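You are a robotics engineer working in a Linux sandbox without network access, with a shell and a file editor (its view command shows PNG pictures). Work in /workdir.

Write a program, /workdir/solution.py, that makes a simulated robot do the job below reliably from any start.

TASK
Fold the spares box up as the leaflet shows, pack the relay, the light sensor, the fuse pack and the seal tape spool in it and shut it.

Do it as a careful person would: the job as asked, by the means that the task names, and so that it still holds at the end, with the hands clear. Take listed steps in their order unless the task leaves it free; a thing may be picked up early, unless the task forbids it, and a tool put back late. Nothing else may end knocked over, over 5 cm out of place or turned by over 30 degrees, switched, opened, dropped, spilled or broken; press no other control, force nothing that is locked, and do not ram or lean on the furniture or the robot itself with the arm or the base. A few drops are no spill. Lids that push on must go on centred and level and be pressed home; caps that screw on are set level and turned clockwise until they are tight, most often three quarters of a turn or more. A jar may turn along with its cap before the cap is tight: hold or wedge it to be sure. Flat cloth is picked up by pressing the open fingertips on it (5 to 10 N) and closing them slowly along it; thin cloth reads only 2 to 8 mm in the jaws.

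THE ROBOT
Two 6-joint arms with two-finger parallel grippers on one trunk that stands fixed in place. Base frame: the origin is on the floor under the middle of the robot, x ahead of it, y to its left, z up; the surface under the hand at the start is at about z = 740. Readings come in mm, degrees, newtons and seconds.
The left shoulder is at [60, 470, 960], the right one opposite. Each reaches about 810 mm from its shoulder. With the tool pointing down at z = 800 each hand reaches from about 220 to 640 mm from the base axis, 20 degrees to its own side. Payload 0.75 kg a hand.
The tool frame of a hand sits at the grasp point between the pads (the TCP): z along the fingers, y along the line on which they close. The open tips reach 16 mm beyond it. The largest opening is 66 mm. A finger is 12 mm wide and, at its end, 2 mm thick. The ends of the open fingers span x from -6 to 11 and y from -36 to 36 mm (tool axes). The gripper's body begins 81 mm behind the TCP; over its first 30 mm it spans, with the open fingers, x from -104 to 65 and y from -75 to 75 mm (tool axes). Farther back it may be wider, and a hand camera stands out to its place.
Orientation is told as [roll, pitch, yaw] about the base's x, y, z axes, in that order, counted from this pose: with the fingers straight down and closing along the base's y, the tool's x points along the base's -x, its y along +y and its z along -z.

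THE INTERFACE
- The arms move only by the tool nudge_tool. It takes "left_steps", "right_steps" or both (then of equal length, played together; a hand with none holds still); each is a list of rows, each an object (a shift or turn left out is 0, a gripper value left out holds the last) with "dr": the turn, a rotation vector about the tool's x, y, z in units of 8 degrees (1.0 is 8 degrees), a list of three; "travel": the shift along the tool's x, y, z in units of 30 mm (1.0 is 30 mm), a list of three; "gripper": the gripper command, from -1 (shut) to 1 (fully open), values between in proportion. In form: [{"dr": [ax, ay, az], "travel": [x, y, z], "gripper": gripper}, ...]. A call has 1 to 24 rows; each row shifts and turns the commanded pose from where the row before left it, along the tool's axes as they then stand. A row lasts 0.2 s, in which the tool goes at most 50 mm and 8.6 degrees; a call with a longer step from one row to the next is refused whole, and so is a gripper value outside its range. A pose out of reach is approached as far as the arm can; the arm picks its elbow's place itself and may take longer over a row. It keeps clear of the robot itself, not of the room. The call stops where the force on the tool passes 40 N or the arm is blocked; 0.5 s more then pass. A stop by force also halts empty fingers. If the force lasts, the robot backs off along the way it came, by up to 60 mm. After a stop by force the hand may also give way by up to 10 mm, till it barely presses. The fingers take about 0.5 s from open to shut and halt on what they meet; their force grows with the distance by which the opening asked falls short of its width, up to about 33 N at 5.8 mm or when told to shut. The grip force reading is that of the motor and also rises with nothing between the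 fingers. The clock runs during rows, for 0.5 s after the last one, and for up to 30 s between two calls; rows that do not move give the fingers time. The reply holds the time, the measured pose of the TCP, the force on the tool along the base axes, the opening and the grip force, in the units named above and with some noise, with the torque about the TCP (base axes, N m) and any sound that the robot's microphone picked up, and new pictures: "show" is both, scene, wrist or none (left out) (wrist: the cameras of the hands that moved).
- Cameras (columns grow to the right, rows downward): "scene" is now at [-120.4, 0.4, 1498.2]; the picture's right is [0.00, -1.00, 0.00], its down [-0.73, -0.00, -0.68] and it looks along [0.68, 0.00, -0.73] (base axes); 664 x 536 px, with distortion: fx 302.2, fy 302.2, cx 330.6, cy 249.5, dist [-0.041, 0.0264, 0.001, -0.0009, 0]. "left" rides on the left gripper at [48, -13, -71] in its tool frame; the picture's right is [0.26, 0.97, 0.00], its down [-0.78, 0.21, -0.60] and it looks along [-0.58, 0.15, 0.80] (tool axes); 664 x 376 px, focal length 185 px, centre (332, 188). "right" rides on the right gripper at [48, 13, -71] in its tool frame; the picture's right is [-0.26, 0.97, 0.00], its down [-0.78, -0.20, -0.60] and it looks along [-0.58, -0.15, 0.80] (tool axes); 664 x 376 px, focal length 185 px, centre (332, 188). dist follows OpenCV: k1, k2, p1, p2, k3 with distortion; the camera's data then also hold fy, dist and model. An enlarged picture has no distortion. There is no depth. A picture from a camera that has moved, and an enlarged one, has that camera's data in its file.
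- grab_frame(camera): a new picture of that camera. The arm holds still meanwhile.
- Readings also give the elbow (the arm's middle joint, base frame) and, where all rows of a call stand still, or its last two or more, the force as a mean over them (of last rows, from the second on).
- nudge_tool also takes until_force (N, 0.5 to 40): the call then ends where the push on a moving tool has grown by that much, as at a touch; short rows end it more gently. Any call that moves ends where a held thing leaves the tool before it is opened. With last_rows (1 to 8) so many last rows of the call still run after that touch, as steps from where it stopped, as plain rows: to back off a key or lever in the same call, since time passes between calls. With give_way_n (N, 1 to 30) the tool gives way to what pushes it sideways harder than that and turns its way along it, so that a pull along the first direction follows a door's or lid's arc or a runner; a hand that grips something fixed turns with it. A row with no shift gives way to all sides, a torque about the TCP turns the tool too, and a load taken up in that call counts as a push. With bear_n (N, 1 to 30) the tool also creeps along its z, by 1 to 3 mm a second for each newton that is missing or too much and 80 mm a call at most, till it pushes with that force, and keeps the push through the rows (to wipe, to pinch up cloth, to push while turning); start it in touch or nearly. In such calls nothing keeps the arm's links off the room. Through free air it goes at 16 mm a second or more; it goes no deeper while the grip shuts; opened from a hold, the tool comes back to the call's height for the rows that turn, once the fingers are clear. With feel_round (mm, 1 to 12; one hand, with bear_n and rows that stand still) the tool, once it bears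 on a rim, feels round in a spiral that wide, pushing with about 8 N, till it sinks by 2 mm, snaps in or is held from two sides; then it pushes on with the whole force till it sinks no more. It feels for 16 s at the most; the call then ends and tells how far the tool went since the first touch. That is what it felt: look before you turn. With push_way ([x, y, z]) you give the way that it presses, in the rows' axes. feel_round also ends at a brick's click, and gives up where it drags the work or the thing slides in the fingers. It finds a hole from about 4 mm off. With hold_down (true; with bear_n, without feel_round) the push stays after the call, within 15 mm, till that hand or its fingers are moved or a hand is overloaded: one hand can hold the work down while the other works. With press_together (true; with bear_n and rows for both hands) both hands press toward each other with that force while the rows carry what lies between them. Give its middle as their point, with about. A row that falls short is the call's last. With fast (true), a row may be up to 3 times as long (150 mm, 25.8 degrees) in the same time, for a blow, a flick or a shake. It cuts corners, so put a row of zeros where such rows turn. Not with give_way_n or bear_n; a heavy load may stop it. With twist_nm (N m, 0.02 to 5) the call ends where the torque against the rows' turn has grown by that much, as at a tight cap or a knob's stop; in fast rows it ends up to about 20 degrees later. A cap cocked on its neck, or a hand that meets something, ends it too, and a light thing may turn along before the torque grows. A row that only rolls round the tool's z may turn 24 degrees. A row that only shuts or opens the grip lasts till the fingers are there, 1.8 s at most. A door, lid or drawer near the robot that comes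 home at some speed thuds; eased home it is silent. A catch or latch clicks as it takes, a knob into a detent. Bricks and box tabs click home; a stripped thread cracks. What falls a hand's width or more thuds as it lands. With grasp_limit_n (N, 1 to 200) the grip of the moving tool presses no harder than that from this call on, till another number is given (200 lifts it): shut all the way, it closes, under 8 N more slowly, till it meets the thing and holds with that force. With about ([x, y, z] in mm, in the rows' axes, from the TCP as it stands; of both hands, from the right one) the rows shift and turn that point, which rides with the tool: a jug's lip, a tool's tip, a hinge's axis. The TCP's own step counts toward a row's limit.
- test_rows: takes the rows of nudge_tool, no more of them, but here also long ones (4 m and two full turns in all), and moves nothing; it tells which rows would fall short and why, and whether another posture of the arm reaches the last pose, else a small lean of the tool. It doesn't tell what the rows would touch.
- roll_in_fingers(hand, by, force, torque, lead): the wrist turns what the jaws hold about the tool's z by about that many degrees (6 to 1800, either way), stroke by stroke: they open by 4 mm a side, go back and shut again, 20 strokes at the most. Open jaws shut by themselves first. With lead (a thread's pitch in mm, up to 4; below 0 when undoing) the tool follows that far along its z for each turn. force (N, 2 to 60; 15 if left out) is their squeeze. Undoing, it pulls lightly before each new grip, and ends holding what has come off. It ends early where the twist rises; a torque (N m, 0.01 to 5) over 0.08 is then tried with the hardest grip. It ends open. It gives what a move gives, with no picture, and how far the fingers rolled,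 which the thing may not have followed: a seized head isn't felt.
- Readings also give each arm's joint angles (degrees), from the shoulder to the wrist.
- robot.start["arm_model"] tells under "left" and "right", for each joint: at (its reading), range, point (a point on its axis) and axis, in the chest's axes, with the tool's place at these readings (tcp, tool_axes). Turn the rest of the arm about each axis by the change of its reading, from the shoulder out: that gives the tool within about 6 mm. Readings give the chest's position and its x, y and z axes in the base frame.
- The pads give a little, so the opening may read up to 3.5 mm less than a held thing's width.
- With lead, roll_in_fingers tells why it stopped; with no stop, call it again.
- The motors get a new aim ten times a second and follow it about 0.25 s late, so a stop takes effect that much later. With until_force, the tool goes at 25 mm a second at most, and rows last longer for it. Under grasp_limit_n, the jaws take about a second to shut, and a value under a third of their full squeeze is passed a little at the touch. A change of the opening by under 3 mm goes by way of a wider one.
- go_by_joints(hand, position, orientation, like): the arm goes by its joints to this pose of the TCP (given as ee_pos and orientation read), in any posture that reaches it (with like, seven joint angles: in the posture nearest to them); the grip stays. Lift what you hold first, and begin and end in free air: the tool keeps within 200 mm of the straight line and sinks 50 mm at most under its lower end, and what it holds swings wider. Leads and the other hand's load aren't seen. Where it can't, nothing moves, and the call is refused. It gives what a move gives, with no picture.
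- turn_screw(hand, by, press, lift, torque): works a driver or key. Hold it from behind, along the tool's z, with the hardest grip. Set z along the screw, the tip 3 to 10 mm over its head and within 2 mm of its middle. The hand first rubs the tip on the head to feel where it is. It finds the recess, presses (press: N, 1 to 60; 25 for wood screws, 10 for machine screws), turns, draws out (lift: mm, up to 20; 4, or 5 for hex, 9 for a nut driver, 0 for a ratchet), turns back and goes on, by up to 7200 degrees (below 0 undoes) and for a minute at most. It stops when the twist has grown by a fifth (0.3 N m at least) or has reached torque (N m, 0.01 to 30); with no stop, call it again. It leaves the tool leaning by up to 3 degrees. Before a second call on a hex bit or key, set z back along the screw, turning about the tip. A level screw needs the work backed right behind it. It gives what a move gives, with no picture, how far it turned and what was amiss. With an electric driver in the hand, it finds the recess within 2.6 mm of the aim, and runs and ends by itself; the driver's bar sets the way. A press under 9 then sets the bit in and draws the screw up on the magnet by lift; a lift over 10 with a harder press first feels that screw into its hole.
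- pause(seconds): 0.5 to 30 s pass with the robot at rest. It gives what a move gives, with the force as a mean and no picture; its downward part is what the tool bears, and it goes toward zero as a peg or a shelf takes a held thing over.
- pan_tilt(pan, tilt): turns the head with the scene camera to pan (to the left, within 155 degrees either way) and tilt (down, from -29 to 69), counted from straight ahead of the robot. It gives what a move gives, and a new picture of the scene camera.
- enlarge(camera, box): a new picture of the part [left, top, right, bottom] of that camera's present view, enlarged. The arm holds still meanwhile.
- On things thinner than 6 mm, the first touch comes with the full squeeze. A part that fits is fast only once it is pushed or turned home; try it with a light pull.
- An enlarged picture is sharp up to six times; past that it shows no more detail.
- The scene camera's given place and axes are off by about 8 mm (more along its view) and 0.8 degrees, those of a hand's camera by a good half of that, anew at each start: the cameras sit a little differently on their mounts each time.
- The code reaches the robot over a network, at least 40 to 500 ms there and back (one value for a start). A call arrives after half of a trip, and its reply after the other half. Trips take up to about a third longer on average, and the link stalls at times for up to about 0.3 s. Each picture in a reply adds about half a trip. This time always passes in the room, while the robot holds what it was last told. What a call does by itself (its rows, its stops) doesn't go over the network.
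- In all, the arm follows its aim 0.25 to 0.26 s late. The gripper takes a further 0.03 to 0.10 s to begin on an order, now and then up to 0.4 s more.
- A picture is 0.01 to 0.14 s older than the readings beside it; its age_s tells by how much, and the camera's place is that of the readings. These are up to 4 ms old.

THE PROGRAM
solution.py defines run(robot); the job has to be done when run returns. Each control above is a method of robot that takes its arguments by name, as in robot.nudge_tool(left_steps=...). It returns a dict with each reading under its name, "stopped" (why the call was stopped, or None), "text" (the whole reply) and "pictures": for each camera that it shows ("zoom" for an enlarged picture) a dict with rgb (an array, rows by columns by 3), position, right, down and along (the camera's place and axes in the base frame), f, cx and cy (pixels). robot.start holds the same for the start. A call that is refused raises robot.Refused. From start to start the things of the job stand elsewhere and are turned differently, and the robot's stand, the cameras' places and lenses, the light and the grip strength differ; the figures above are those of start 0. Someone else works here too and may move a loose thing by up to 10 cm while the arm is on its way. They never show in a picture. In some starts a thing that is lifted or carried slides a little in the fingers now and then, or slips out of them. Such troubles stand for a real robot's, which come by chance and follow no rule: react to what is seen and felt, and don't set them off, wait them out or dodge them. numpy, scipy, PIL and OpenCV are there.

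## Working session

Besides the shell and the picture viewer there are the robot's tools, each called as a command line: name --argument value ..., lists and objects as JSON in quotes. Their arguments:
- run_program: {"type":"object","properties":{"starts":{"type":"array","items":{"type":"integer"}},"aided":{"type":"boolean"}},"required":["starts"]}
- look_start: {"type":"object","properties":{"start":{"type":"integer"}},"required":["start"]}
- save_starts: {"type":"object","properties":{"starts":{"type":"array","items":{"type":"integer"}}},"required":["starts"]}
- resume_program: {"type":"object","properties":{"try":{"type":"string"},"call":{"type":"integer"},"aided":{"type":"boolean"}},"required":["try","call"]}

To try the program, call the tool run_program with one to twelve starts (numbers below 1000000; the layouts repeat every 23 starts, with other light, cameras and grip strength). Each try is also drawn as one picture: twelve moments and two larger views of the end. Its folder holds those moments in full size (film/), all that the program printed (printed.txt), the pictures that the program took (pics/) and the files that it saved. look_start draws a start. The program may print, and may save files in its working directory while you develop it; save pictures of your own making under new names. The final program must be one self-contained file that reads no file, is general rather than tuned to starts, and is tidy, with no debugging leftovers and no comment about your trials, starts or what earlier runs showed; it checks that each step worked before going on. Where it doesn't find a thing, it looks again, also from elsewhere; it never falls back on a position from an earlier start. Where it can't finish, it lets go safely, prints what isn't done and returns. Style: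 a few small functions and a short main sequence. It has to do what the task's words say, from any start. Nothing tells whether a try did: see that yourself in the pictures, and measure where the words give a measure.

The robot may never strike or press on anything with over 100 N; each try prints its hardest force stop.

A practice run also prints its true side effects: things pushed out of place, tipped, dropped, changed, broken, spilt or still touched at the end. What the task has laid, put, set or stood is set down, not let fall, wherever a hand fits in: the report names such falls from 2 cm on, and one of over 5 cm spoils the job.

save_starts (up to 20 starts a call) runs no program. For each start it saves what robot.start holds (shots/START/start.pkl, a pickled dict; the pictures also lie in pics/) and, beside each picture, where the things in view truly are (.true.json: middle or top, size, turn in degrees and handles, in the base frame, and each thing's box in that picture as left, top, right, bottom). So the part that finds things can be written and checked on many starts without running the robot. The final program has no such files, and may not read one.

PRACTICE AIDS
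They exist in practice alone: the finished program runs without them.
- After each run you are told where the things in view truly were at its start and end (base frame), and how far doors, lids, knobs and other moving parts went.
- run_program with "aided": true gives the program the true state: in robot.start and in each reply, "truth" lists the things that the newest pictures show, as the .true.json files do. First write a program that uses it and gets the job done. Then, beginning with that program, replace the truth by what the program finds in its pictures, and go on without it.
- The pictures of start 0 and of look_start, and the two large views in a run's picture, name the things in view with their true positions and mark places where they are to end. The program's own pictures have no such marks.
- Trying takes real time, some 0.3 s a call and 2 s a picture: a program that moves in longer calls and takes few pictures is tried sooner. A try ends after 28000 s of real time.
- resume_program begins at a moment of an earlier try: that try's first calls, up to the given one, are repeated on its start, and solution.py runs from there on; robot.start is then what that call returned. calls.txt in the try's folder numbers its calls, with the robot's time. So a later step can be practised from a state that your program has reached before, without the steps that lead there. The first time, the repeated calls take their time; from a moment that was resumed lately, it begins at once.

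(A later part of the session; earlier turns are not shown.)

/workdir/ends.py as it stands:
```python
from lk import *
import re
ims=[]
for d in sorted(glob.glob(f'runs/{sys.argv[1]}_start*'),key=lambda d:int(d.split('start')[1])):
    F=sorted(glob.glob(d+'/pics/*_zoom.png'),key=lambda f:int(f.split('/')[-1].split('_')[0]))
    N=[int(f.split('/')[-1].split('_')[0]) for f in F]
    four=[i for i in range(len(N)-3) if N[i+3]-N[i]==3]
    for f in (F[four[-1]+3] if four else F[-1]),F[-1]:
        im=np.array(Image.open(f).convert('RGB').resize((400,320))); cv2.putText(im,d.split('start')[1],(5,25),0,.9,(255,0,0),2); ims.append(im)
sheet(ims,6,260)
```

run_program --starts '[3041,3039,3054,3019,3022,3026,3027,3028,3033,3034]' --aided false

```text
start 3041: the program ran to its end; ended at 1070 s after 580 calls; force stops 0; side effects: none; picture: runs/126_start3041/film.png
truly, at the start (base frame, mm): spares box middle [423.0, 49.0, 741.0], turned 173.0 degrees; relay middle [259.0, 255.0, 750.0], turned 104.0 degrees; spares box inside top [423.0, 47.0, 743.0], turned 173.0 degrees; light sensor middle [550.0, 319.0, 749.0], turned -127.0 degrees; fuse pack middle [306.0, -318.0, 749.0], turned 38.0 degrees; seal tape spool middle [436.0, -391.0, 748.0], turned -22.0 degrees; spares box right front ear middle [325.0, 159.0, 741.0], turned to -0.0 degrees (shut 90.0, open 0.0); spares box wall top middle [438.0, 171.0, 741.0], turned to -0.0 degrees (shut 90.0, open 0.0); spares box inner wall middle [442.0, 198.0, 741.0], turned to 0.0 degrees (shut 90.0, open 0.0); spares box right lid wing middle [301.0, -127.0, 741.0], turned to 0.0 degrees (shut 90.0, open 0.0); spares box front wall middle [435.0, 144.0, 741.0], turned to -0.0 degrees (shut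 90.0, open 0.0); spares box lid middle [401.0, -136.0, 741.0], turned to -0.0 degrees (shut 90.0, open 0.0); spares box right back ear middle [302.0, -32.0, 741.0], turned to 0.0 degrees (shut 90.0, open 0.0); spares box lid flap middle [390.0, -221.0, 741.0], turned to 0.0 degrees (shut 90.0, open 0.0); spares box right side middle [313.0, 62.0, 741.0], turned to 0.0 degrees (shut 90.0, open 0.0); spares box back wall middle [412.0, -46.0, 741.0], turned to -0.0 degrees (shut 90.0, open 0.0)
truly, at the end (base frame, mm): spares box middle [418.0, -1.0, 741.0], turned 179.0 degrees; spares box inside top [417.0, -3.0, 743.0], turned 179.0 degrees; light sensor middle [461.0, 16.0, 752.0], turned -93.0 degrees; fuse pack middle [376.0, 16.0, 752.0], turned 86.0 degrees; seal tape spool middle [424.0, -31.0, 751.0], turned 38.0 degrees; spares box wall top middle [419.0, 67.0, 789.0], turned to 92.7 degrees (shut 90.0, open 0.0); spares box right back ear middle [357.0, -68.0, 766.0], turned to 90.8 degrees (shut 90.0, open 0.0); spares box front wall middle [419.0, 71.0, 766.0], turned to 89.4 degrees (shut 90.0, open 0.0); spares box lid flap middle [418.0, 59.0, 770.0], turned to 87.1 degrees (shut 90.0, open 0.0); spares box back wall middle [416.0, -74.0, 766.0], turned to 87.5 degrees (shut 90.0, open 0.0); spares box inner wall middle [418.0, 63.0, 766.0], turned to 86.4 degrees (shut 90.0, open 0.0); spares box lid middle [417.0, -8.0, 789.0], turned to 92.5 degrees (shut 90.0, open 0.0); spares box left back ear middle [476.0, -70.0, 766.0], turned to 90.8 degrees (shut 90.0, open 0.0); spares box right lid wing middle [337.0, -4.0, 771.0], turned to 93.6 degrees (shut 90.0, open 0.0); spares box right side middle [331.0, 0.0, 766.0], turned to 89.7 degrees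 (shut 90.0, open 0.0)
truly, parts that move: spares box right front ear turns from 90 (shut) to 0 (open) degrees: -0 at the start, -71.6 to 167.5 on the way, 89.6 at the end; spares box wall top turns from 90 (shut) to 0 (open) degrees: -0 at the start, -0 to 97 on the way, 92.7 at the end; spares box inner wall turns from 90 (shut) to 0 (open) degrees: 0 at the start, 0 to 110.5 on the way, 86.4 at the end; spares box right lid wing turns from 90 (shut) to 0 (open) degrees: 0 at the start, 0 to 157.3 on the way, 93.6 at the end; spares box front wall turns from 90 (shut) to 0 (open) degrees: -0 at the start, -0 to 91.3 on the way, 89.4 at the end; spares box lid turns from 90 (shut) to 0 (open) degrees: -0 at the start, -7.8 to 92.7 on the way, 92.5 at the end; spares box right back ear turns from 90 (shut) to 0 (open) degrees: 0 at the start, -76.4 to 162.5 on the way, 90.8 at the end; spares box lid flap turns from 90 (shut) to 0 (open) degrees: 0 at the start, -27.1 to 135.1 on the way, 87.1 at the end
The box is folded, packed and shut.

start 3039: the program ran to its end; ended at 1036 s after 589 calls; force stops 0; side effects: none; picture: runs/126_start3039/film.png
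truly, at the start (base frame, mm): spares box middle [408.0, -30.0, 741.0], turned 7.0 degrees; relay middle [418.0, 323.0, 750.0], turned -177.0 degrees; spares box inside top [408.0, -28.0, 743.0], turned 7.0 degrees; light sensor middle [662.0, 258.0, 749.0], turned 22.0 degrees; fuse pack middle [433.0, -308.0, 749.0], turned 10.0 degrees; seal tape spool middle [562.0, -346.0, 748.0], turned 73.0 degrees; spares box left lid wing middle [284.0, 145.0, 741.0], turned to 0.0 degrees (shut 90.0, open 0.0); spares box lid middle [384.0, 155.0, 741.0], turned to 0.0 degrees (shut 90.0, open 0.0); spares box left back ear middle [286.0, 50.0, 741.0], turned to 0.0 degrees (shut 90.0, open 0.0); spares box back wall middle [396.0, 65.0, 741.0], turned to -0.0 degrees (shut 90.0, open 0.0); spares box lid flap middle [373.0, 240.0, 741.0], turned to 0.0 degrees (shut 90.0, open 0.0); spares box right lid wing middle [483.0, 171.0, 741.0], turned to 0.0 degrees (shut 90.0, open 0.0); spares box left side middle [298.0, -44.0, 741.0], turned to 0.0 degrees (shut 90.0, open 0.0); spares box right back ear middle [505.0, 79.0, 741.0], turned to 0.0 degrees (shut 90.0, open 0.0); spares box left front ear middle [311.0, -141.0, 741.0], turned to -0.0 degrees (shut 90.0, open 0.0); spares box right side middle [518.0, -16.0, 741.0], turned to 0.0 degrees (shut 90.0, open 0.0)
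truly, at the end (base frame, mm): spares box middle [426.0, -5.0, 741.0], turned 0.0 degrees; spares box inside top [426.0, -3.0, 743.0], turned 0.0 degrees; light sensor middle [385.0, -35.0, 752.0], turned -90.0 degrees; spares box wall top middle [426.0, -73.0, 789.0], turned to 92.2 degrees (shut 90.0, open 0.0); spares box left back ear middle [366.0, 63.0, 766.0], turned to 90.6 degrees (shut 90.0, open 0.0); spares box front wall middle [426.0, -77.0, 766.0], turned to 89.4 degrees (shut 90.0, open 0.0); spares box lid flap middle [426.0, -65.0, 770.0], turned to 87.2 degrees (shut 90.0, open 0.0); spares box inner wall middle [426.0, -69.0, 766.0], turned to 87.0 degrees (shut 90.0, open 0.0); spares box back wall middle [426.0, 68.0, 766.0], turned to 87.5 degrees (shut 90.0, open 0.0); spares box lid middle [426.0, 2.0, 790.0], turned to 92.4 degrees (shut 90.0, open 0.0); spares box left lid wing middle [345.0, -1.0, 772.0], turned to 93.2 degrees (shut 90.0, open 0.0); spares box left side middle [339.0, -5.0, 766.0], turned to 89.7 degrees (shut 90.0, open 0.0)
truly, parts that move: spares box left lid wing turns from 90 (shut) to 0 (open) degrees: 0 at the start, 0 to 157.9 on the way, 93.2 at the end; spares box lid turns from 90 (shut) to 0 (open) degrees: 0 at the start, -7.2 to 92.7 on the way, 92.4 at the end; spares box left back ear turns from 90 (shut) to 0 (open) degrees: 0 at the start, -68.2 to 165 on the way, 90.6 at the end; spares box back wall turns from 90 (shut) to 0 (open) degrees: -0 at the start, -0.7 to 90.7 on the way, 87.5 at the end; spares box lid flap turns from 90 (shut) to 0 (open) degrees: 0 at the start, -27.7 to 134.7 on the way, 87.2 at the end; spares box right lid wing turns from 90 (shut) to 0 (open) degrees: 0 at the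 start, 0 to 158.8 on the way, 94.8 at the end; spares box left side turns from 90 (shut) to 0 (open) degrees: 0 at the start, 0 to 157.6 on the way, 89.7 at the end; spares box right back ear turns from 90 (shut) to 0 (open) degrees: 0 at the start, -59.8 to 164.5 on the way, 95 at the end
The box is folded, packed and shut.

start 3054: the program ran to its end; ended at 1143 s after 580 calls; force stops 0; side effects: none; picture: runs/126_start3054/film.png
truly, at the start (base frame, mm): spares box middle [378.0, -135.0, 741.0], turned 34.0 degrees; relay middle [360.0, 236.0, 750.0], turned 7.0 degrees; spares box inside top [377.0, -134.0, 743.0], turned 34.0 degrees; light sensor middle [615.0, 314.0, 749.0], turned 77.0 degrees; fuse pack middle [635.0, -327.0, 749.0], turned 28.0 degrees; seal tape spool middle [370.0, -454.0, 748.0], turned 42.0 degrees; spares box right lid wing middle [355.0, 78.0, 741.0], turned to 0.0 degrees (shut 90.0, open 0.0); spares box lid middle [274.0, 19.0, 741.0], turned to -0.0 degrees (shut 90.0, open 0.0); spares box right back ear middle [416.0, 6.0, 741.0], turned to 0.0 degrees (shut 90.0, open 0.0); spares box lid flap middle [225.0, 90.0, 741.0], turned to 0.0 degrees (shut 90.0, open 0.0); spares box inner wall middle [462.0, -259.0, 741.0], turned to -0.0 degrees (shut 90.0, open 0.0); spares box wall top middle [447.0, -237.0, 741.0], turned to -0.0 degrees (shut 90.0, open 0.0); spares box back wall middle [324.0, -56.0, 741.0], turned to -0.0 degrees (shut 90.0, open 0.0); spares box left front ear middle [341.0, -278.0, 741.0], turned to -0.0 degrees (shut 90.0, open 0.0); spares box front wall middle [432.0, -214.0, 741.0], turned to -0.0 degrees (shut 90.0, open 0.0); spares box left lid wing middle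 [189.0, -35.0, 741.0], turned to 0.0 degrees (shut 90.0, open 0.0)
truly, at the end (base frame, mm): spares box middle [422.0, -5.0, 741.0], turned 1.0 degrees; relay middle [421.0, -23.0, 753.0], turned 92.0 degrees; spares box inside top [422.0, -3.0, 743.0], turned 1.0 degrees; light sensor middle [379.0, -16.0, 752.0], turned 88.0 degrees; fuse pack middle [462.0, -19.0, 752.0], turned 90.0 degrees; seal tape spool middle [417.0, 27.0, 751.0], turned 76.0 degrees; spares box wall top middle [423.0, -74.0, 790.0], turned to 90.0 degrees (shut 90.0, open 0.0); spares box left back ear middle [361.0, 62.0, 766.0], turned to 90.6 degrees (shut 90.0, open 0.0); spares box front wall middle [423.0, -77.0, 766.0], turned to 89.4 degrees (shut 90.0, open 0.0); spares box lid flap middle [423.0, -65.0, 770.0], turned to 87.3 degrees (shut 90.0, open 0.0); spares box inner wall middle [423.0, -70.0, 766.0], turned to 89.1 degrees (shut 90.0, open 0.0); spares box back wall middle [421.0, 68.0, 766.0], turned to 87.4 degrees (shut 90.0, open 0.0); spares box lid middle [422.0, 2.0, 790.0], turned to 92.3 degrees (shut 90.0, open 0.0); spares box right back ear middle [480.0, 64.0, 766.0], turned to 90.5 degrees (shut 90.0, open 0.0); spares box left lid wing middle [341.0, -2.0, 772.0], turned to 93.4 degrees (shut 90.0, open 0.0); spares box left side middle [335.0, -6.0, 766.0], turned to 89.7 degrees (shut 90.0, open 0.0)
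truly, parts that move: spares box right lid wing turns from 90 (shut) to 0 (open) degrees: 0 at the start, 0 to 158.2 on the way, 92.8 at the end; spares box lid turns from 90 (shut) to 0 (open) degrees: -0 at the start, -6.4 to 92.5 on the way, 92.3 at the end; spares box right back ear turns from 90 (shut) to 0 (open) degrees: 0 at the start, -58.8 to 163.3 on the way, 90.5 at the end; spares box lid flap turns from 90 (shut) to 0 (open) degrees: 0 at the start, -24.1 to 134.9 on the way, 87.3 at the end; spares box inner wall turns from 90 (shut) to 0 (open) degrees: -0 at the start, -0 to 109.2 on the way, 89.1 at the end; spares box wall top turns from 90 (shut) to 0 (open) degrees: -0 at the start, -0 to 97.1 on the way, 90 at the end; spares box back wall turns from 90 (shut) to 0 (open) degrees: -0 at the start, -1.2 to 90.7 on the way, 87.4 at the end; spares box left front ear turns from 90 (shut) to 0 (open) degrees: -0 at the start, -73.4 to 164.4 on the way, 89.6 at the end
The box is folded, packed and shut.

start 3019: the program ran to its end; ended at 1088 s after 601 calls; force stops 0; side effects: none; picture: runs/126_start3019/film.png
truly, at the start (base frame, mm): spares box middle [439.0, -125.0, 741.0], turned 156.0 degrees; relay middle [328.0, 253.0, 750.0], turned 129.0 degrees; spares box inside top [439.0, -127.0, 743.0], turned 156.0 degrees; light sensor middle [509.0, 300.0, 749.0], turned 53.0 degrees; fuse pack middle [642.0, -409.0, 749.0], turned -171.0 degrees; seal tape spool middle [527.0, -374.0, 748.0], turned -13.0 degrees; spares box lid middle [363.0, -295.0, 741.0], turned to -0.0 degrees (shut 90.0, open 0.0); spares box back wall middle [400.0, -213.0, 741.0], turned to -0.0 degrees (shut 90.0, open 0.0); spares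 box right lid wing middle [270.0, -257.0, 741.0], turned to 0.0 degrees (shut 90.0, open 0.0); spares box right back ear middle [300.0, -167.0, 741.0], turned to 0.0 degrees (shut 90.0, open 0.0); spares box lid flap middle [327.0, -374.0, 741.0], turned to 0.0 degrees (shut 90.0, open 0.0); spares box left lid wing middle [453.0, -339.0, 741.0], turned to 0.0 degrees (shut 90.0, open 0.0); spares box left back ear middle [501.0, -258.0, 741.0], turned to 0.0 degrees (shut 90.0, open 0.0); spares box right front ear middle [379.0, 9.0, 741.0], turned to -0.0 degrees (shut 90.0, open 0.0); spares box right side middle [339.0, -80.0, 741.0], turned to 0.0 degrees (shut 90.0, open 0.0); spares box left side middle [540.0, -171.0, 741.0], turned to 0.0 degrees (shut 90.0, open 0.0)
truly, at the end (base frame, mm): spares box middle [426.0, 9.0, 741.0], turned 180.0 degrees; spares box inside top [426.0, 7.0, 743.0], turned 180.0 degrees; light sensor middle [466.0, 32.0, 752.0], turned 90.0 degrees; fuse pack middle [385.0, 25.0, 752.0], turned -89.0 degrees; spares box wall top middle [426.0, 78.0, 790.0], turned to 90.2 degrees (shut 90.0, open 0.0); spares box right back ear middle [366.0, -59.0, 766.0], turned to 90.6 degrees (shut 90.0, open 0.0); spares box front wall middle [426.0, 81.0, 766.0], turned to 89.4 degrees (shut 90.0, open 0.0); spares box lid flap middle [426.0, 69.0, 770.0], turned to 87.2 degrees (shut 90.0, open 0.0); spares box inner wall middle [426.0, 74.0, 766.0], turned to 89.0 degrees (shut 90.0, open 0.0); spares box back wall middle [426.0, -64.0, 766.0], turned to 87.4 degrees (shut 90.0, open 0.0); spares box lid middle [426.0, 2.0, 790.0], turned to 92.4 degrees (shut 90.0, open 0.0); spares box right lid wing middle [345.0, 5.0, 772.0],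 turned to 93.5 degrees (shut 90.0, open 0.0); spares box left back ear middle [486.0, -59.0, 766.0], turned to 90.5 degrees (shut 90.0, open 0.0); spares box right side middle [340.0, 9.0, 766.0], turned to 89.8 degrees (shut 90.0, open 0.0)
truly, parts that move: spares box lid turns from 90 (shut) to 0 (open) degrees: -0 at the start, -7.3 to 95 on the way, 92.4 at the end; spares box back wall turns from 90 (shut) to 0 (open) degrees: -0 at the start, -0.8 to 90.6 on the way, 87.4 at the end; spares box right lid wing turns from 90 (shut) to 0 (open) degrees: 0 at the start, 0 to 158.3 on the way, 93.5 at the end; spares box right back ear turns from 90 (shut) to 0 (open) degrees: 0 at the start, -74.2 to 168.3 on the way, 90.6 at the end; spares box lid flap turns from 90 (shut) to 0 (open) degrees: 0 at the start, -27.2 to 135.2 on the way, 87.2 at the end; spares box left lid wing turns from 90 (shut) to 0 (open) degrees: 0 at the start, -0.1 to 156.3 on the way, 93.3 at the end; spares box left back ear turns from 90 (shut) to 0 (open) degrees: 0 at the start, -55.6 to 161.7 on the way, 90.5 at the end; spares box right front ear turns from 90 (shut) to 0 (open) degrees: -0 at the start, -72.5 to 166.2 on the way, 89.6 at the end
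The box is folded, packed and shut.

start 3022: the program ran to its end; ended at 1281 s after 596 calls; force stops 0; side effects: none; picture: runs/126_start3022/film.png
truly, at the start (base frame, mm): spares box middle [469.0, 86.0, 741.0], turned 149.0 degrees; relay middle [366.0, 324.0, 750.0], turned 112.0 degrees; spares box inside top [468.0, 84.0, 743.0], turned 149.0 degrees; light sensor middle [654.0, 343.0, 749.0], turned 145.0 degrees; fuse pack middle [595.0, -365.0, 749.0], turned -83.0 degrees; seal tape spool middle [375.0, -349.0, 748.0], turned 9.0 degrees; spares box right side middle [374.0, 143.0, 741.0], turned to 0.0 degrees (shut 90.0, open 0.0); spares box lid flap middle [329.0, -148.0, 741.0], turned to 0.0 degrees (shut 90.0, open 0.0); spares box right back ear middle [326.0, 61.0, 741.0], turned to 0.0 degrees (shut 90.0, open 0.0); spares box lid middle [374.0, -74.0, 741.0], turned to 0.0 degrees (shut 90.0, open 0.0); spares box right lid wing middle [286.0, -25.0, 741.0], turned to 0.0 degrees (shut 90.0, open 0.0); spares box right front ear middle [425.0, 226.0, 741.0], turned to -0.0 degrees (shut 90.0, open 0.0); spares box left lid wing middle [458.0, -128.0, 741.0], turned to 0.0 degrees (shut 90.0, open 0.0); spares box back wall middle [420.0, 4.0, 741.0], turned to -0.0 degrees (shut 90.0, open 0.0); spares box front wall middle [519.0, 168.0, 741.0], turned to -0.0 degrees (shut 90.0, open 0.0); spares box left back ear middle [515.0, -53.0, 741.0], turned to 0.0 degrees (shut 90.0, open 0.0)
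truly, at the end (base frame, mm): spares box middle [420.0, 12.0, 741.0], turned 178.0 degrees; spares box inside top [420.0, 10.0, 743.0], turned 178.0 degrees; light sensor middle [464.0, 37.0, 752.0], turned 89.0 degrees; spares box wall top middle [422.0, 80.0, 789.0], turned to 92.2 degrees (shut 90.0, open 0.0); spares box front wall middle [422.0, 83.0, 766.0], turned to 89.4 degrees (shut 90.0, open 0.0); spares box lid flap middle [421.0, 72.0, 770.0], turned to 87.3 degrees (shut 90.0, open 0.0); spares box inner wall middle [421.0, 76.0, 766.0], turned to 86.9 degrees (shut 90.0, open 0.0); spares box right back ear middle [358.0, -54.0, 766.0], turned to 91.3 degrees (shut 90.0, open 0.0); spares box back wall middle [418.0, -61.0, 766.0], turned to 87.5 degrees (shut 90.0, open 0.0); spares box lid middle [419.0, 5.0, 790.0], turned to 92.4 degrees (shut 90.0, open 0.0); spares box right lid wing middle [339.0, 10.0, 772.0], turned to 93.3 degrees (shut 90.0, open 0.0); spares box right side middle [333.0, 14.0, 766.0], turned to 89.7 degrees (shut 90.0, open 0.0)
truly, parts that move: spares box right side turns from 90 (shut) to 0 (open) degrees: 0 at the start, 0 to 160.1 on the way, 89.7 at the end; spares box lid flap turns from 90 (shut) to 0 (open) degrees: 0 at the start, -30.7 to 135.3 on the way, 87.3 at the end; spares box right back ear turns from 90 (shut) to 0 (open) degrees: 0 at the start, -76.4 to 168.1 on the way, 91.3 at the end; spares box lid turns from 90 (shut) to 0 (open) degrees: 0 at the start, -6.2 to 92.6 on the way, 92.4 at the end; spares box right lid wing turns from 90 (shut) to 0 (open) degrees: 0 at the start, 0 to 157.9 on the way, 93.3 at the end; spares box right front ear turns from 90 (shut) to 0 (open) degrees: -0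 at the start, -76.4 to 165 on the way, 89.6 at the end; spares box left lid wing turns from 90 (shut) to 0 (open) degrees: 0 at the start, 0 to 157.5 on the way, 94.1 at the end; spares box back wall turns from 90 (shut) to 0 (open) degrees: -0 at the start, -1.3 to 90.5 on the way, 87.5 at the end
packing the fuse pack: the jaws have missed it
packing the fuse pack: not yet
The box is folded, packed and shut.

start 3026: the program ran to its end; ended at 1061 s after 570 calls; force stops 0; side effects: none; picture: runs/126_start3026/film.png
truly, at the start (base frame, mm): spares box middle [413.0, 71.0, 741.0], turned 158.0 degrees; relay middle [401.0, 355.0, 750.0], turned 63.0 degrees; spares box inside top [412.0, 70.0, 743.0], turned 158.0 degrees; light sensor middle [482.0, 299.0, 749.0], turned -78.0 degrees; fuse pack middle [361.0, -273.0, 749.0], turned 26.0 degrees; seal tape spool middle [518.0, -309.0, 748.0], turned -46.0 degrees; spares box lid flap middle [311.0, -181.0, 741.0], turned to 0.0 degrees (shut 90.0, open 0.0); spares box lid middle [343.0, -101.0, 741.0], turned to 0.0 degrees (shut 90.0, open 0.0); spares box right lid wing middle [249.0, -67.0, 741.0], turned to 0.0 degrees (shut 90.0, open 0.0); spares box left lid wing middle [435.0, -142.0, 741.0], turned to 0.0 degrees (shut 90.0, open 0.0); spares box right front ear middle [347.0, 203.0, 741.0], turned to -0.0 degrees (shut 90.0, open 0.0); spares box back wall middle [377.0, -17.0, 741.0], turned to -0.0 degrees (shut 90.0, open 0.0); spares box wall top middle [459.0, 186.0, 741.0], turned to -0.0 degrees (shut 90.0, open 0.0); spares box inner wall middle [469.0, 210.0, 741.0], turned to 0.0 degrees (shut 90.0, open 0.0); spares box front wall middle [449.0, 160.0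, 741.0], turned to -0.0 degrees (shut 90.0, open 0.0); spares box right side middle [310.0, 113.0, 741.0], turned to 0.0 degrees (shut 90.0, open 0.0)
truly, at the end (base frame, mm): spares box middle [431.0, 3.0, 741.0], turned 179.0 degrees; spares box inside top [431.0, 1.0, 743.0], turned 179.0 degrees; light sensor middle [476.0, 17.0, 752.0], turned -89.0 degrees; seal tape spool middle [433.0, -28.0, 751.0], turned 44.0 degrees; spares box wall top middle [433.0, 71.0, 789.0], turned to 91.7 degrees (shut 90.0, open 0.0); spares box front wall middle [433.0, 74.0, 766.0], turned to 89.4 degrees (shut 90.0, open 0.0); spares box lid flap middle [433.0, 63.0, 770.0], turned to 87.2 degrees (shut 90.0, open 0.0); spares box inner wall middle [433.0, 67.0, 766.0], turned to 87.5 degrees (shut 90.0, open 0.0); spares box back wall middle [429.0, -70.0, 766.0], turned to 87.4 degrees (shut 90.0, open 0.0); spares box lid middle [431.0, -5.0, 790.0], turned to 92.4 degrees (shut 90.0, open 0.0); spares box left back ear middle [489.0, -67.0, 766.0], turned to 90.5 degrees (shut 90.0, open 0.0); spares box right lid wing middle [350.0, 1.0, 772.0], turned to 93.1 degrees (shut 90.0, open 0.0); spares box right side middle [344.0, 5.0, 766.0], turned to 89.7 degrees (shut 90.0, open 0.0)
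truly, parts that move: spares box lid flap turns from 90 (shut) to 0 (open) degrees: 0 at the start, -32.1 to 136 on the way, 87.2 at the end; spares box lid turns from 90 (shut) to 0 (open) degrees: 0 at the start, -7.7 to 92.5 on the way, 92.4 at the end; spares box right lid wing turns from 90 (shut) to 0 (open) degrees: 0 at the start, 0 to 157.5 on the way, 93.1 at the end; spares box left lid wing turns from 90 (shut) to 0 (open) degrees: 0 at the start, -0.4 to 153.7 on the way, 91.7 at the end; spares box right front ear turns from 90 (shut) to 0 (open) degrees: -0 at the start, -70.1 to 165.9 on the way, 89.6 at the end; spares box back wall turns from 90 (shut) to 0 (open) degrees: -0 at the start, -1.3 to 90.5 on the way, 87.4 at the end; spares box wall top turns from 90 (shut) to 0 (open) degrees: -0 at the start, -0 to 97.5 on the way, 91.7 at the end; spares box inner wall turns from 90 (shut) to 0 (open) degrees: 0 at the start, 0 to 110.8 on the way, 87.5 at the end
The box is folded, packed and shut.

start 3027: the program ran to its end; ended at 1223 s after 586 calls; force stops 0; side effects: none; picture: runs/126_start3027/film.png
truly, at the start (base frame, mm): spares box middle [441.0, 60.0, 741.0], turned -172.0 degrees; relay middle [364.0, 315.0, 750.0], turned -6.0 degrees; spares box inside top [441.0, 58.0, 743.0], turned -172.0 degrees; light sensor middle [571.0, 279.0, 749.0], turned 104.0 degrees; fuse pack middle [523.0, -368.0, 749.0], turned -173.0 degrees; seal tape spool middle [412.0, -331.0, 748.0], turned -111.0 degrees; spares box right front ear middle [317.0, 141.0, 741.0], turned to -0.0 degrees (shut 90.0, open 0.0); spares box right side middle [331.0, 44.0, 741.0], turned to 0.0 degrees (shut 90.0, open 0.0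); spares box front wall middle [427.0, 155.0, 741.0], turned to -0.0 degrees (shut 90.0, open 0.0); spares box wall top middle [423.0, 182.0, 741.0], turned to -0.0 degrees (shut 90.0, open 0.0); spares box inner wall middle [420.0, 209.0, 741.0], turned to 0.0 degrees (shut 90.0, open 0.0); spares box right back ear middle [345.0, -50.0, 741.0], turned to 0.0 degrees (shut 90.0, open 0.0); spares box right lid wing middle [368.0, -141.0, 741.0], turned to 0.0 degrees (shut 90.0, open 0.0); spares box back wall middle [454.0, -35.0, 741.0], turned to -0.0 degrees (shut 90.0, open 0.0); spares box left front ear middle [536.0, 172.0, 741.0], turned to -0.0 degrees (shut 90.0, open 0.0); spares box left side middle [550.0, 75.0, 741.0], turned to 0.0 degrees (shut 90.0, open 0.0)
truly, at the end (base frame, mm): spares box middle [427.0, 10.0, 741.0], turned 179.0 degrees; spares box inside top [427.0, 8.0, 743.0], turned 179.0 degrees; light sensor middle [470.0, 22.0, 752.0], turned 89.0 degrees; fuse pack middle [386.0, 21.0, 752.0], turned -94.0 degrees; spares box wall top middle [428.0, 79.0, 789.0], turned to 91.5 degrees (shut 90.0, open 0.0); spares box front wall middle [429.0, 82.0, 766.0], turned to 89.4 degrees (shut 90.0, open 0.0); spares box right back ear middle [365.0, -57.0, 766.0], turned to 89.9 degrees (shut 90.0, open 0.0); spares box lid flap middle [428.0, 70.0, 770.0], turned to 87.0 degrees (shut 90.0, open 0.0); spares box inner wall middle [428.0, 75.0, 766.0], turned to 87.6 degrees (shut 90.0, open 0.0); spares box back wall middle [425.0, -63.0, 766.0], turned to 87.4 degrees (shut 90.0, open 0.0); spares box right lid wing middle [346.0, 8.0, 771.0], turned to 93.7 degrees (shut 90.0, open 0.0); spares box lid middle [427.0, 3.0, 789.0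], turned to 92.6 degrees (shut 90.0, open 0.0); spares box right side middle [340.0, 12.0, 766.0], turned to 89.7 degrees (shut 90.0, open 0.0)
truly, parts that move: spares box right front ear turns from 90 (shut) to 0 (open) degrees: -0 at the start, -63.8 to 169.8 on the way, 89.6 at the end; spares box right side turns from 90 (shut) to 0 (open) degrees: 0 at the start, 0 to 157.2 on the way, 89.7 at the end; spares box front wall turns from 90 (shut) to 0 (open) degrees: -0 at the start, -0 to 91.4 on the way, 89.4 at the end; spares box wall top turns from 90 (shut) to 0 (open) degrees: -0 at the start, -0.4 to 97.3 on the way, 91.5 at the end; spares box inner wall turns from 90 (shut) to 0 (open) degrees: 0 at the start, -0.2 to 109.5 on the way, 87.6 at the end; spares box right back ear turns from 90 (shut) to 0 (open) degrees: 0 at the start, -66.8 to 160 on the way, 89.9 at the end; spares box right lid wing turns from 90 (shut) to 0 (open) degrees: 0 at the start, 0 to 157.8 on the way, 93.7 at the end; spares box back wall turns from 90 (shut) to 0 (open) degrees: -0 at the start, -0.7 to 90.5 on the way, 87.4 at the end
The box is folded, packed and shut.

start 3028: the program ran to its end; ended at 1053 s after 594 calls; force stops 0; side effects: none; picture: runs/126_start3028/film.png
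truly, at the start (base frame, mm): spares box middle [408.0, -40.0, 741.0], turned -152.0 degrees; relay middle [467.0, 246.0, 750.0], turned -125.0 degrees; spares box inside top [409.0, -41.0, 743.0], turned -152.0 degrees; light sensor middle [611.0, 371.0, 749.0], turned 123.0 degrees; fuse pack middle [330.0, -331.0, 749.0], turned 8.0 degrees; seal tape spool middle [582.0, -360.0, 748.0], turned 39.0 degrees; spares box right back ear middle [355.0, -176.0, 741.0], turned to 0.0 degrees (shut 90.0, open 0.0); spares box right lid wing middle [408.0, -254.0, 741.0], turned to 0.0 degrees (shut 90.0, open 0.0); spares box back wall middle [452.0, -125.0, 741.0], turned to -0.0 degrees (shut 90.0, open 0.0); spares box right side middle [310.0, -92.0, 741.0], turned to 0.0 degrees (shut 90.0, open 0.0); spares box lid middle [495.0, -205.0, 741.0], turned to -0.0 degrees (shut 90.0, open 0.0); spares box lid flap middle [535.0, -281.0, 741.0], turned to 0.0 degrees (shut 90.0, open 0.0); spares box left back ear middle [550.0, -73.0, 741.0], turned to 0.0 degrees (shut 90.0, open 0.0); spares box left lid wing middle [585.0, -161.0, 741.0], turned to 0.0 degrees (shut 90.0, open 0.0); spares box right front ear middle [265.0, -5.0, 741.0], turned to -0.0 degrees (shut 90.0, open 0.0); spares box inner wall middle [338.0, 93.0, 741.0], turned to 0.0 degrees (shut 90.0, open 0.0)
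truly, at the end (base frame, mm): spares box middle [425.0, 12.0, 741.0], turned 180.0 degrees; spares box inside top [425.0, 10.0, 743.0], turned 180.0 degrees; light sensor middle [469.0, 36.0, 752.0], turned 90.0 degrees; spares box wall top middle [425.0, 80.0, 789.0], turned to 92.2 degrees (shut 90.0, open 0.0); spares box right back ear middle [365.0, -56.0, 766.0], turned to 90.6 degrees (shut 90.0, open 0.0); spares box front wall middle [425.0, 84.0, 766.0], turned to 89.4 degrees (shut 90.0, open 0.0); spares box lid flap middle [425.0, 72.0, 770.0], turned to 87.1 degrees (shut 90.0, open 0.0); spares box inner wall middle [425.0, 76.0, 766.0], turned to 86.9 degrees (shut 90.0, open 0.0); spares box back wall middle [425.0, -61.0, 766.0], turned to 87.5 degrees (shut 90.0, open 0.0); spares box lid middle [425.0, 5.0, 789.0], turned to 92.5 degrees (shut 90.0, open 0.0); spares box right lid wing middle [344.0, 8.0, 771.0], turned to 93.5 degrees (shut 90.0, open 0.0); spares box right side middle [338.0, 12.0, 766.0], turned to 89.7 degrees (shut 90.0, open 0.0)
truly, parts that move: spares box right back ear turns from 90 (shut) to 0 (open) degrees: 0 at the start, -77 to 165.9 on the way, 90.6 at the end; spares box right lid wing turns from 90 (shut) to 0 (open) degrees: 0 at the start, 0 to 157.6 on the way, 93.5 at the end; spares box back wall turns from 90 (shut) to 0 (open) degrees: -0 at the start, -0.7 to 90.5 on the way, 87.5 at the end; spares box right side turns from 90 (shut) to 0 (open) degrees: 0 at the start, 0 to 160.3 on the way, 89.7 at the end; spares box lid turns from 90 (shut) to 0 (open) degrees: -0 at the start, -5.1 to 92.7 on the way, 92.5 at the end; spares box lid flap turns from 90 (shut) to 0 (open) degrees: 0 at the start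, -29.6 to 135.1 on the way, 87.1 at the end; spares box left back ear turns from 90 (shut) to 0 (open) degrees: 0 at the start, -39.2 to 164.2 on the way, 90.1 at the end; spares box left lid wing turns from 90 (shut) to 0 (open) degrees: 0 at the start, -0.5 to 156.1 on the way, 93.2 at the end
The box is folded, packed and shut.

start 3033: the program ran to its end; ended at 1056 s after 594 calls; force stops 0; side effects: none; picture: runs/126_start3033/film.png
truly, at the start (base frame, mm): spares box middle [363.0, -19.0, 741.0], turned -146.0 degrees; relay middle [586.0, 224.0, 750.0], turned -136.0 degrees; spares box inside top [364.0, -20.0, 743.0], turned -146.0 degrees; light sensor middle [315.0, 260.0, 749.0], turned -32.0 degrees; fuse pack middle [319.0, -283.0, 749.0], turned -98.0 degrees; seal tape spool middle [363.0, -432.0, 748.0], turned -159.0 degrees; spares box right lid wing middle [385.0, -232.0, 741.0], turned to 0.0 degrees (shut 90.0, open 0.0); spares box right back ear middle [324.0, -159.0, 741.0], turned to 0.0 degrees (shut 90.0, open 0.0); spares box front wall middle [310.0, 61.0, 741.0], turned to -0.0 degrees (shut 90.0, open 0.0); spares box wall top middle [295.0, 84.0, 741.0], turned to -0.0 degrees (shut 90.0, open 0.0); spares box lid middle [466.0, -174.0, 741.0], turned to -0.0 degrees (shut 90.0, open 0.0); spares box inner wall middle [280.0, 107.0, 741.0], turned to 0.0 degrees (shut 90.0, open 0.0); spares box left front ear middle [401.0, 124.0, 741.0], turned to -0.0 degrees (shut 90.0, open 0.0); spares box back wall middle [416.0, -98.0, 741.0], turned to -0.0 degrees (shut 90.0, open 0.0); spares box right side middle [271.0, -80.0, 741.0], turned to 0.0 degrees (shut 90.0, open 0.0); spares box left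 side middle [456.0, 43.0, 741.0], turned to 0.0 degrees (shut 90.0, open 0.0)
truly, at the end (base frame, mm): spares box middle [426.0, 9.0, 741.0], turned 180.0 degrees; spares box inside top [426.0, 7.0, 743.0], turned 180.0 degrees; light sensor middle [468.0, 21.0, 752.0], turned -91.0 degrees; spares box wall top middle [426.0, 77.0, 789.0], turned to 92.7 degrees (shut 90.0, open 0.0); spares box right back ear middle [366.0, -59.0, 766.0], turned to 90.9 degrees (shut 90.0, open 0.0); spares box front wall middle [426.0, 80.0, 766.0], turned to 89.4 degrees (shut 90.0, open 0.0); spares box lid flap middle [426.0, 69.0, 770.0], turned to 87.3 degrees (shut 90.0, open 0.0); spares box inner wall middle [426.0, 73.0, 766.0], turned to 86.5 degrees (shut 90.0, open 0.0); spares box back wall middle [426.0, -64.0, 766.0], turned to 87.5 degrees (shut 90.0, open 0.0); spares box lid middle [426.0, 2.0, 790.0], turned to 92.3 degrees (shut 90.0, open 0.0); spares box right lid wing middle [345.0, 5.0, 772.0], turned to 93.8 degrees (shut 90.0, open 0.0); spares box right side middle [339.0, 9.0, 766.0], turned to 89.7 degrees (shut 90.0, open 0.0)
truly, parts that move: spares box right lid wing turns from 90 (shut) to 0 (open) degrees: 0 at the start, 0 to 157.4 on the way, 93.8 at the end; spares box right back ear turns from 90 (shut) to 0 (open) degrees: 0 at the start, -56.1 to 163.3 on the way, 90.9 at the end; spares box front wall turns from 90 (shut) to 0 (open) degrees: -0 at the start, -0 to 91.3 on the way, 89.4 at the end; spares box wall top turns from 90 (shut) to 0 (open) degrees: -0 at the start, -0 to 97.6 on the way, 92.7 at the end; spares box lid turns from 90 (shut) to 0 (open) degrees: -0 at the start, -6.8 to 92.6 on the way, 92.3 at the end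; spares box inner wall turns from 90 (shut) to 0 (open) degrees: 0 at the start, 0 to 109.4 on the way, 86.5 at the end; spares box left front ear turns from 90 (shut) to 0 (open) degrees: -0 at the start, -72.6 to 166.1 on the way, 89.6 at the end; spares box back wall turns from 90 (shut) to 0 (open) degrees: -0 at the start, -1.2 to 90.6 on the way, 87.5 at the end
The box is folded, packed and shut.

start 3034: the program ran to its end; ended at 1148 s after 571 calls; force stops 0; side effects: none; picture: runs/126_start3034/film.png
truly, at the start (base frame, mm): spares box middle [416.0, -3.0, 741.0], turned 156.0 degrees; relay middle [547.0, 228.0, 750.0], turned 33.0 degrees; spares box inside top [415.0, -5.0, 743.0], turned 156.0 degrees; light sensor middle [306.0, 336.0, 749.0], turned 66.0 degrees; fuse pack middle [644.0, -418.0, 749.0], turned 104.0 degrees; seal tape spool middle [379.0, -393.0, 748.0], turned -83.0 degrees; spares box right front ear middle [355.0, 131.0, 741.0], turned to -0.0 degrees (shut 90.0, open 0.0); spares box right side middle [315.0, 42.0, 741.0], turned to 0.0 degrees (shut 90.0, open 0.0); spares box lid flap middle [304.0, -252.0, 741.0], turned to 0.0 degrees (shut 90.0, open 0.0); spares box lid middle [340.0, -173.0, 741.0], turned to 0.0 degrees (shut 90.0, open 0.0); spares box left lid wing middle [430.0, -217.0, 741.0], turned to 0.0 degrees (shut 90.0, open 0.0); spares box front wall middle [455.0, 84.0, 741.0], turned to -0.0 degrees (shut 90.0, open 0.0); spares box wall top middle [466.0, 109.0, 741.0], turned to -0.0 degrees (shut 90.0, open 0.0); spares box inner wall middle [477.0, 134.0, 741.0], turned to 0.0 degrees (shut 90.0, open 0.0); spares box right lid wing middle [247.0, -135.0, 741.0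], turned to 0.0 degrees (shut 90.0, open 0.0); spares box back wall middle [377.0, -91.0, 741.0], turned to -0.0 degrees (shut 90.0, open 0.0)
truly, at the end (base frame, mm): spares box middle [414.0, 7.0, 741.0], turned 179.0 degrees; spares box inside top [414.0, 5.0, 743.0], turned 179.0 degrees; light sensor middle [461.0, 32.0, 752.0], turned 88.0 degrees; fuse pack middle [375.0, 22.0, 752.0], turned -91.0 degrees; seal tape spool middle [421.0, -21.0, 751.0], turned -53.0 degrees; spares box wall top middle [415.0, 75.0, 789.0], turned to 92.0 degrees (shut 90.0, open 0.0); spares box front wall middle [415.0, 79.0, 766.0], turned to 89.4 degrees (shut 90.0, open 0.0); spares box right back ear middle [354.0, -60.0, 766.0], turned to 91.3 degrees (shut 90.0, open 0.0); spares box lid flap middle [415.0, 67.0, 770.0], turned to 87.3 degrees (shut 90.0, open 0.0); spares box inner wall middle [415.0, 71.0, 766.0], turned to 87.2 degrees (shut 90.0, open 0.0); spares box back wall middle [413.0, -66.0, 766.0], turned to 87.5 degrees (shut 90.0, open 0.0); spares box lid middle [414.0, 0.0, 790.0], turned to 92.4 degrees (shut 90.0, open 0.0); spares box right lid wing middle [333.0, 4.0, 772.0], turned to 93.5 degrees (shut 90.0, open 0.0); spares box right side middle [328.0, 8.0, 766.0], turned to 89.7 degrees (shut 90.0, open 0.0); spares box left back ear middle [473.0, -62.0, 766.0], turned to 91.2 degrees (shut 90.0, open 0.0)
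truly, parts that move: spares box right front ear turns from 90 (shut) to 0 (open) degrees: -0 at the start, -77 to 166.9 on the way, 89.6 at the end; spares box right side turns from 90 (shut) to 0 (open) degrees: 0 at the start, 0 to 160.4 on the way, 89.7 at the end; spares box lid flap turns from 90 (shut) to 0 (open) degrees: 0 at the start, -29.3 to 135.4 on the way, 87.3 at the end; spares box lid turns from 90 (shut) to 0 (open) degrees: 0 at the start, -8.8 to 92.6 on the way, 92.4 at the end; spares box left lid wing turns from 90 (shut) to 0 (open) degrees: 0 at the start, -0.8 to 154.8 on the way, 92.3 at the end; spares box front wall turns from 90 (shut) to 0 (open) degrees: -0 at the start, -0 to 91.3 on the way, 89.4 at the end; spares box wall top turns from 90 (shut) to 0 (open) degrees: -0 at the start, -0 to 97.4 on the way, 92 at the end; spares box inner wall turns from 90 (shut) to 0 (open) degrees: 0 at the start, 0 to 110.6 on the way, 87.2 at the end
The box is folded, packed and shut.
```

```bash
cd /workdir && cmp solution.py runs/126_start3041/solution.py && echo same && grep -c "#D\|truth\|open(\|pickle" solution.py; python3 ends.py 126
```

```text
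same
0
```

View /workdir/pics/m.png

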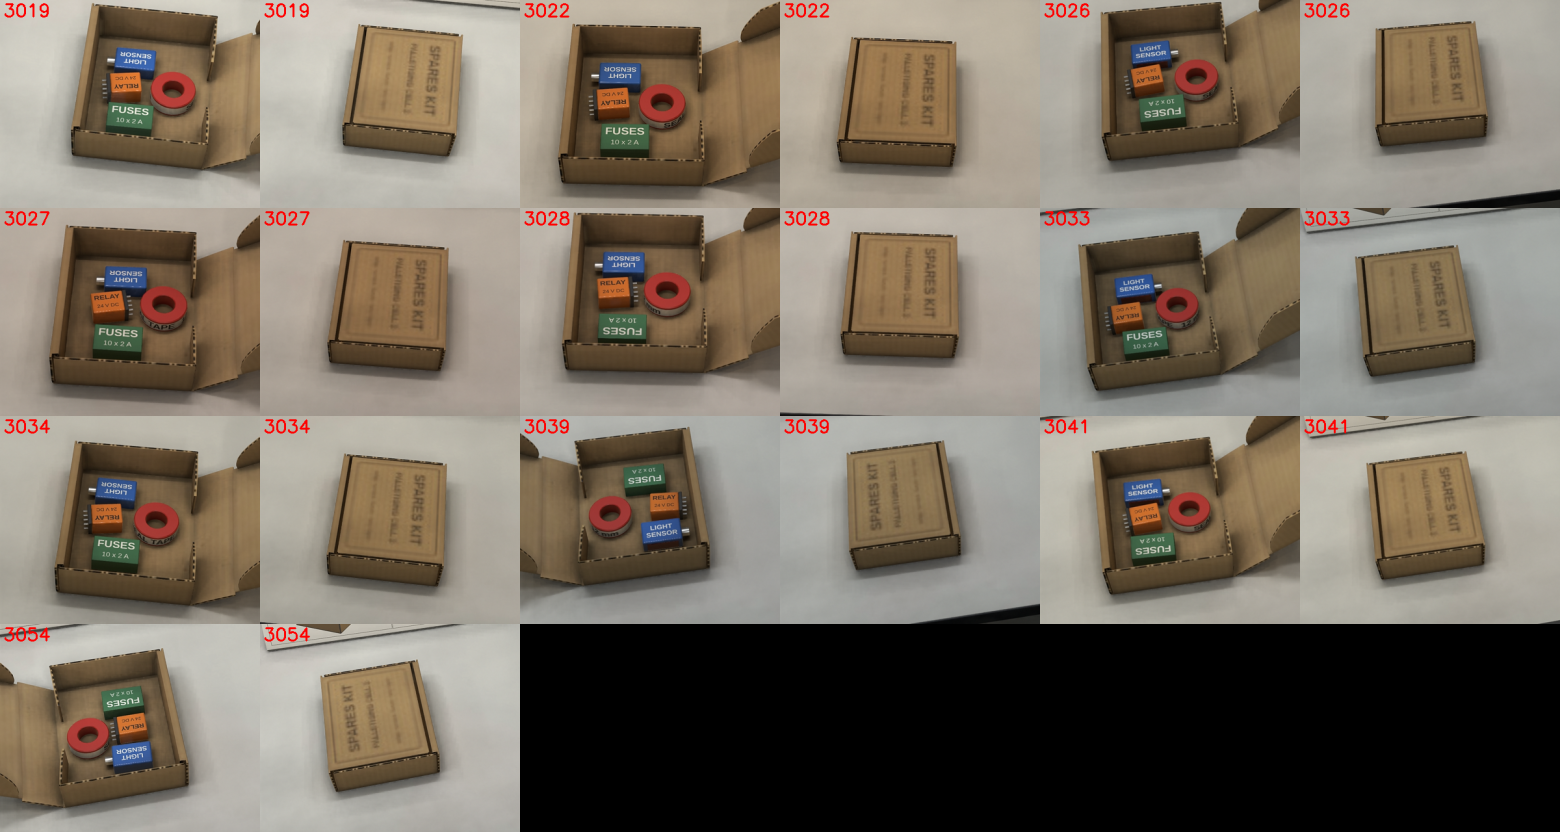

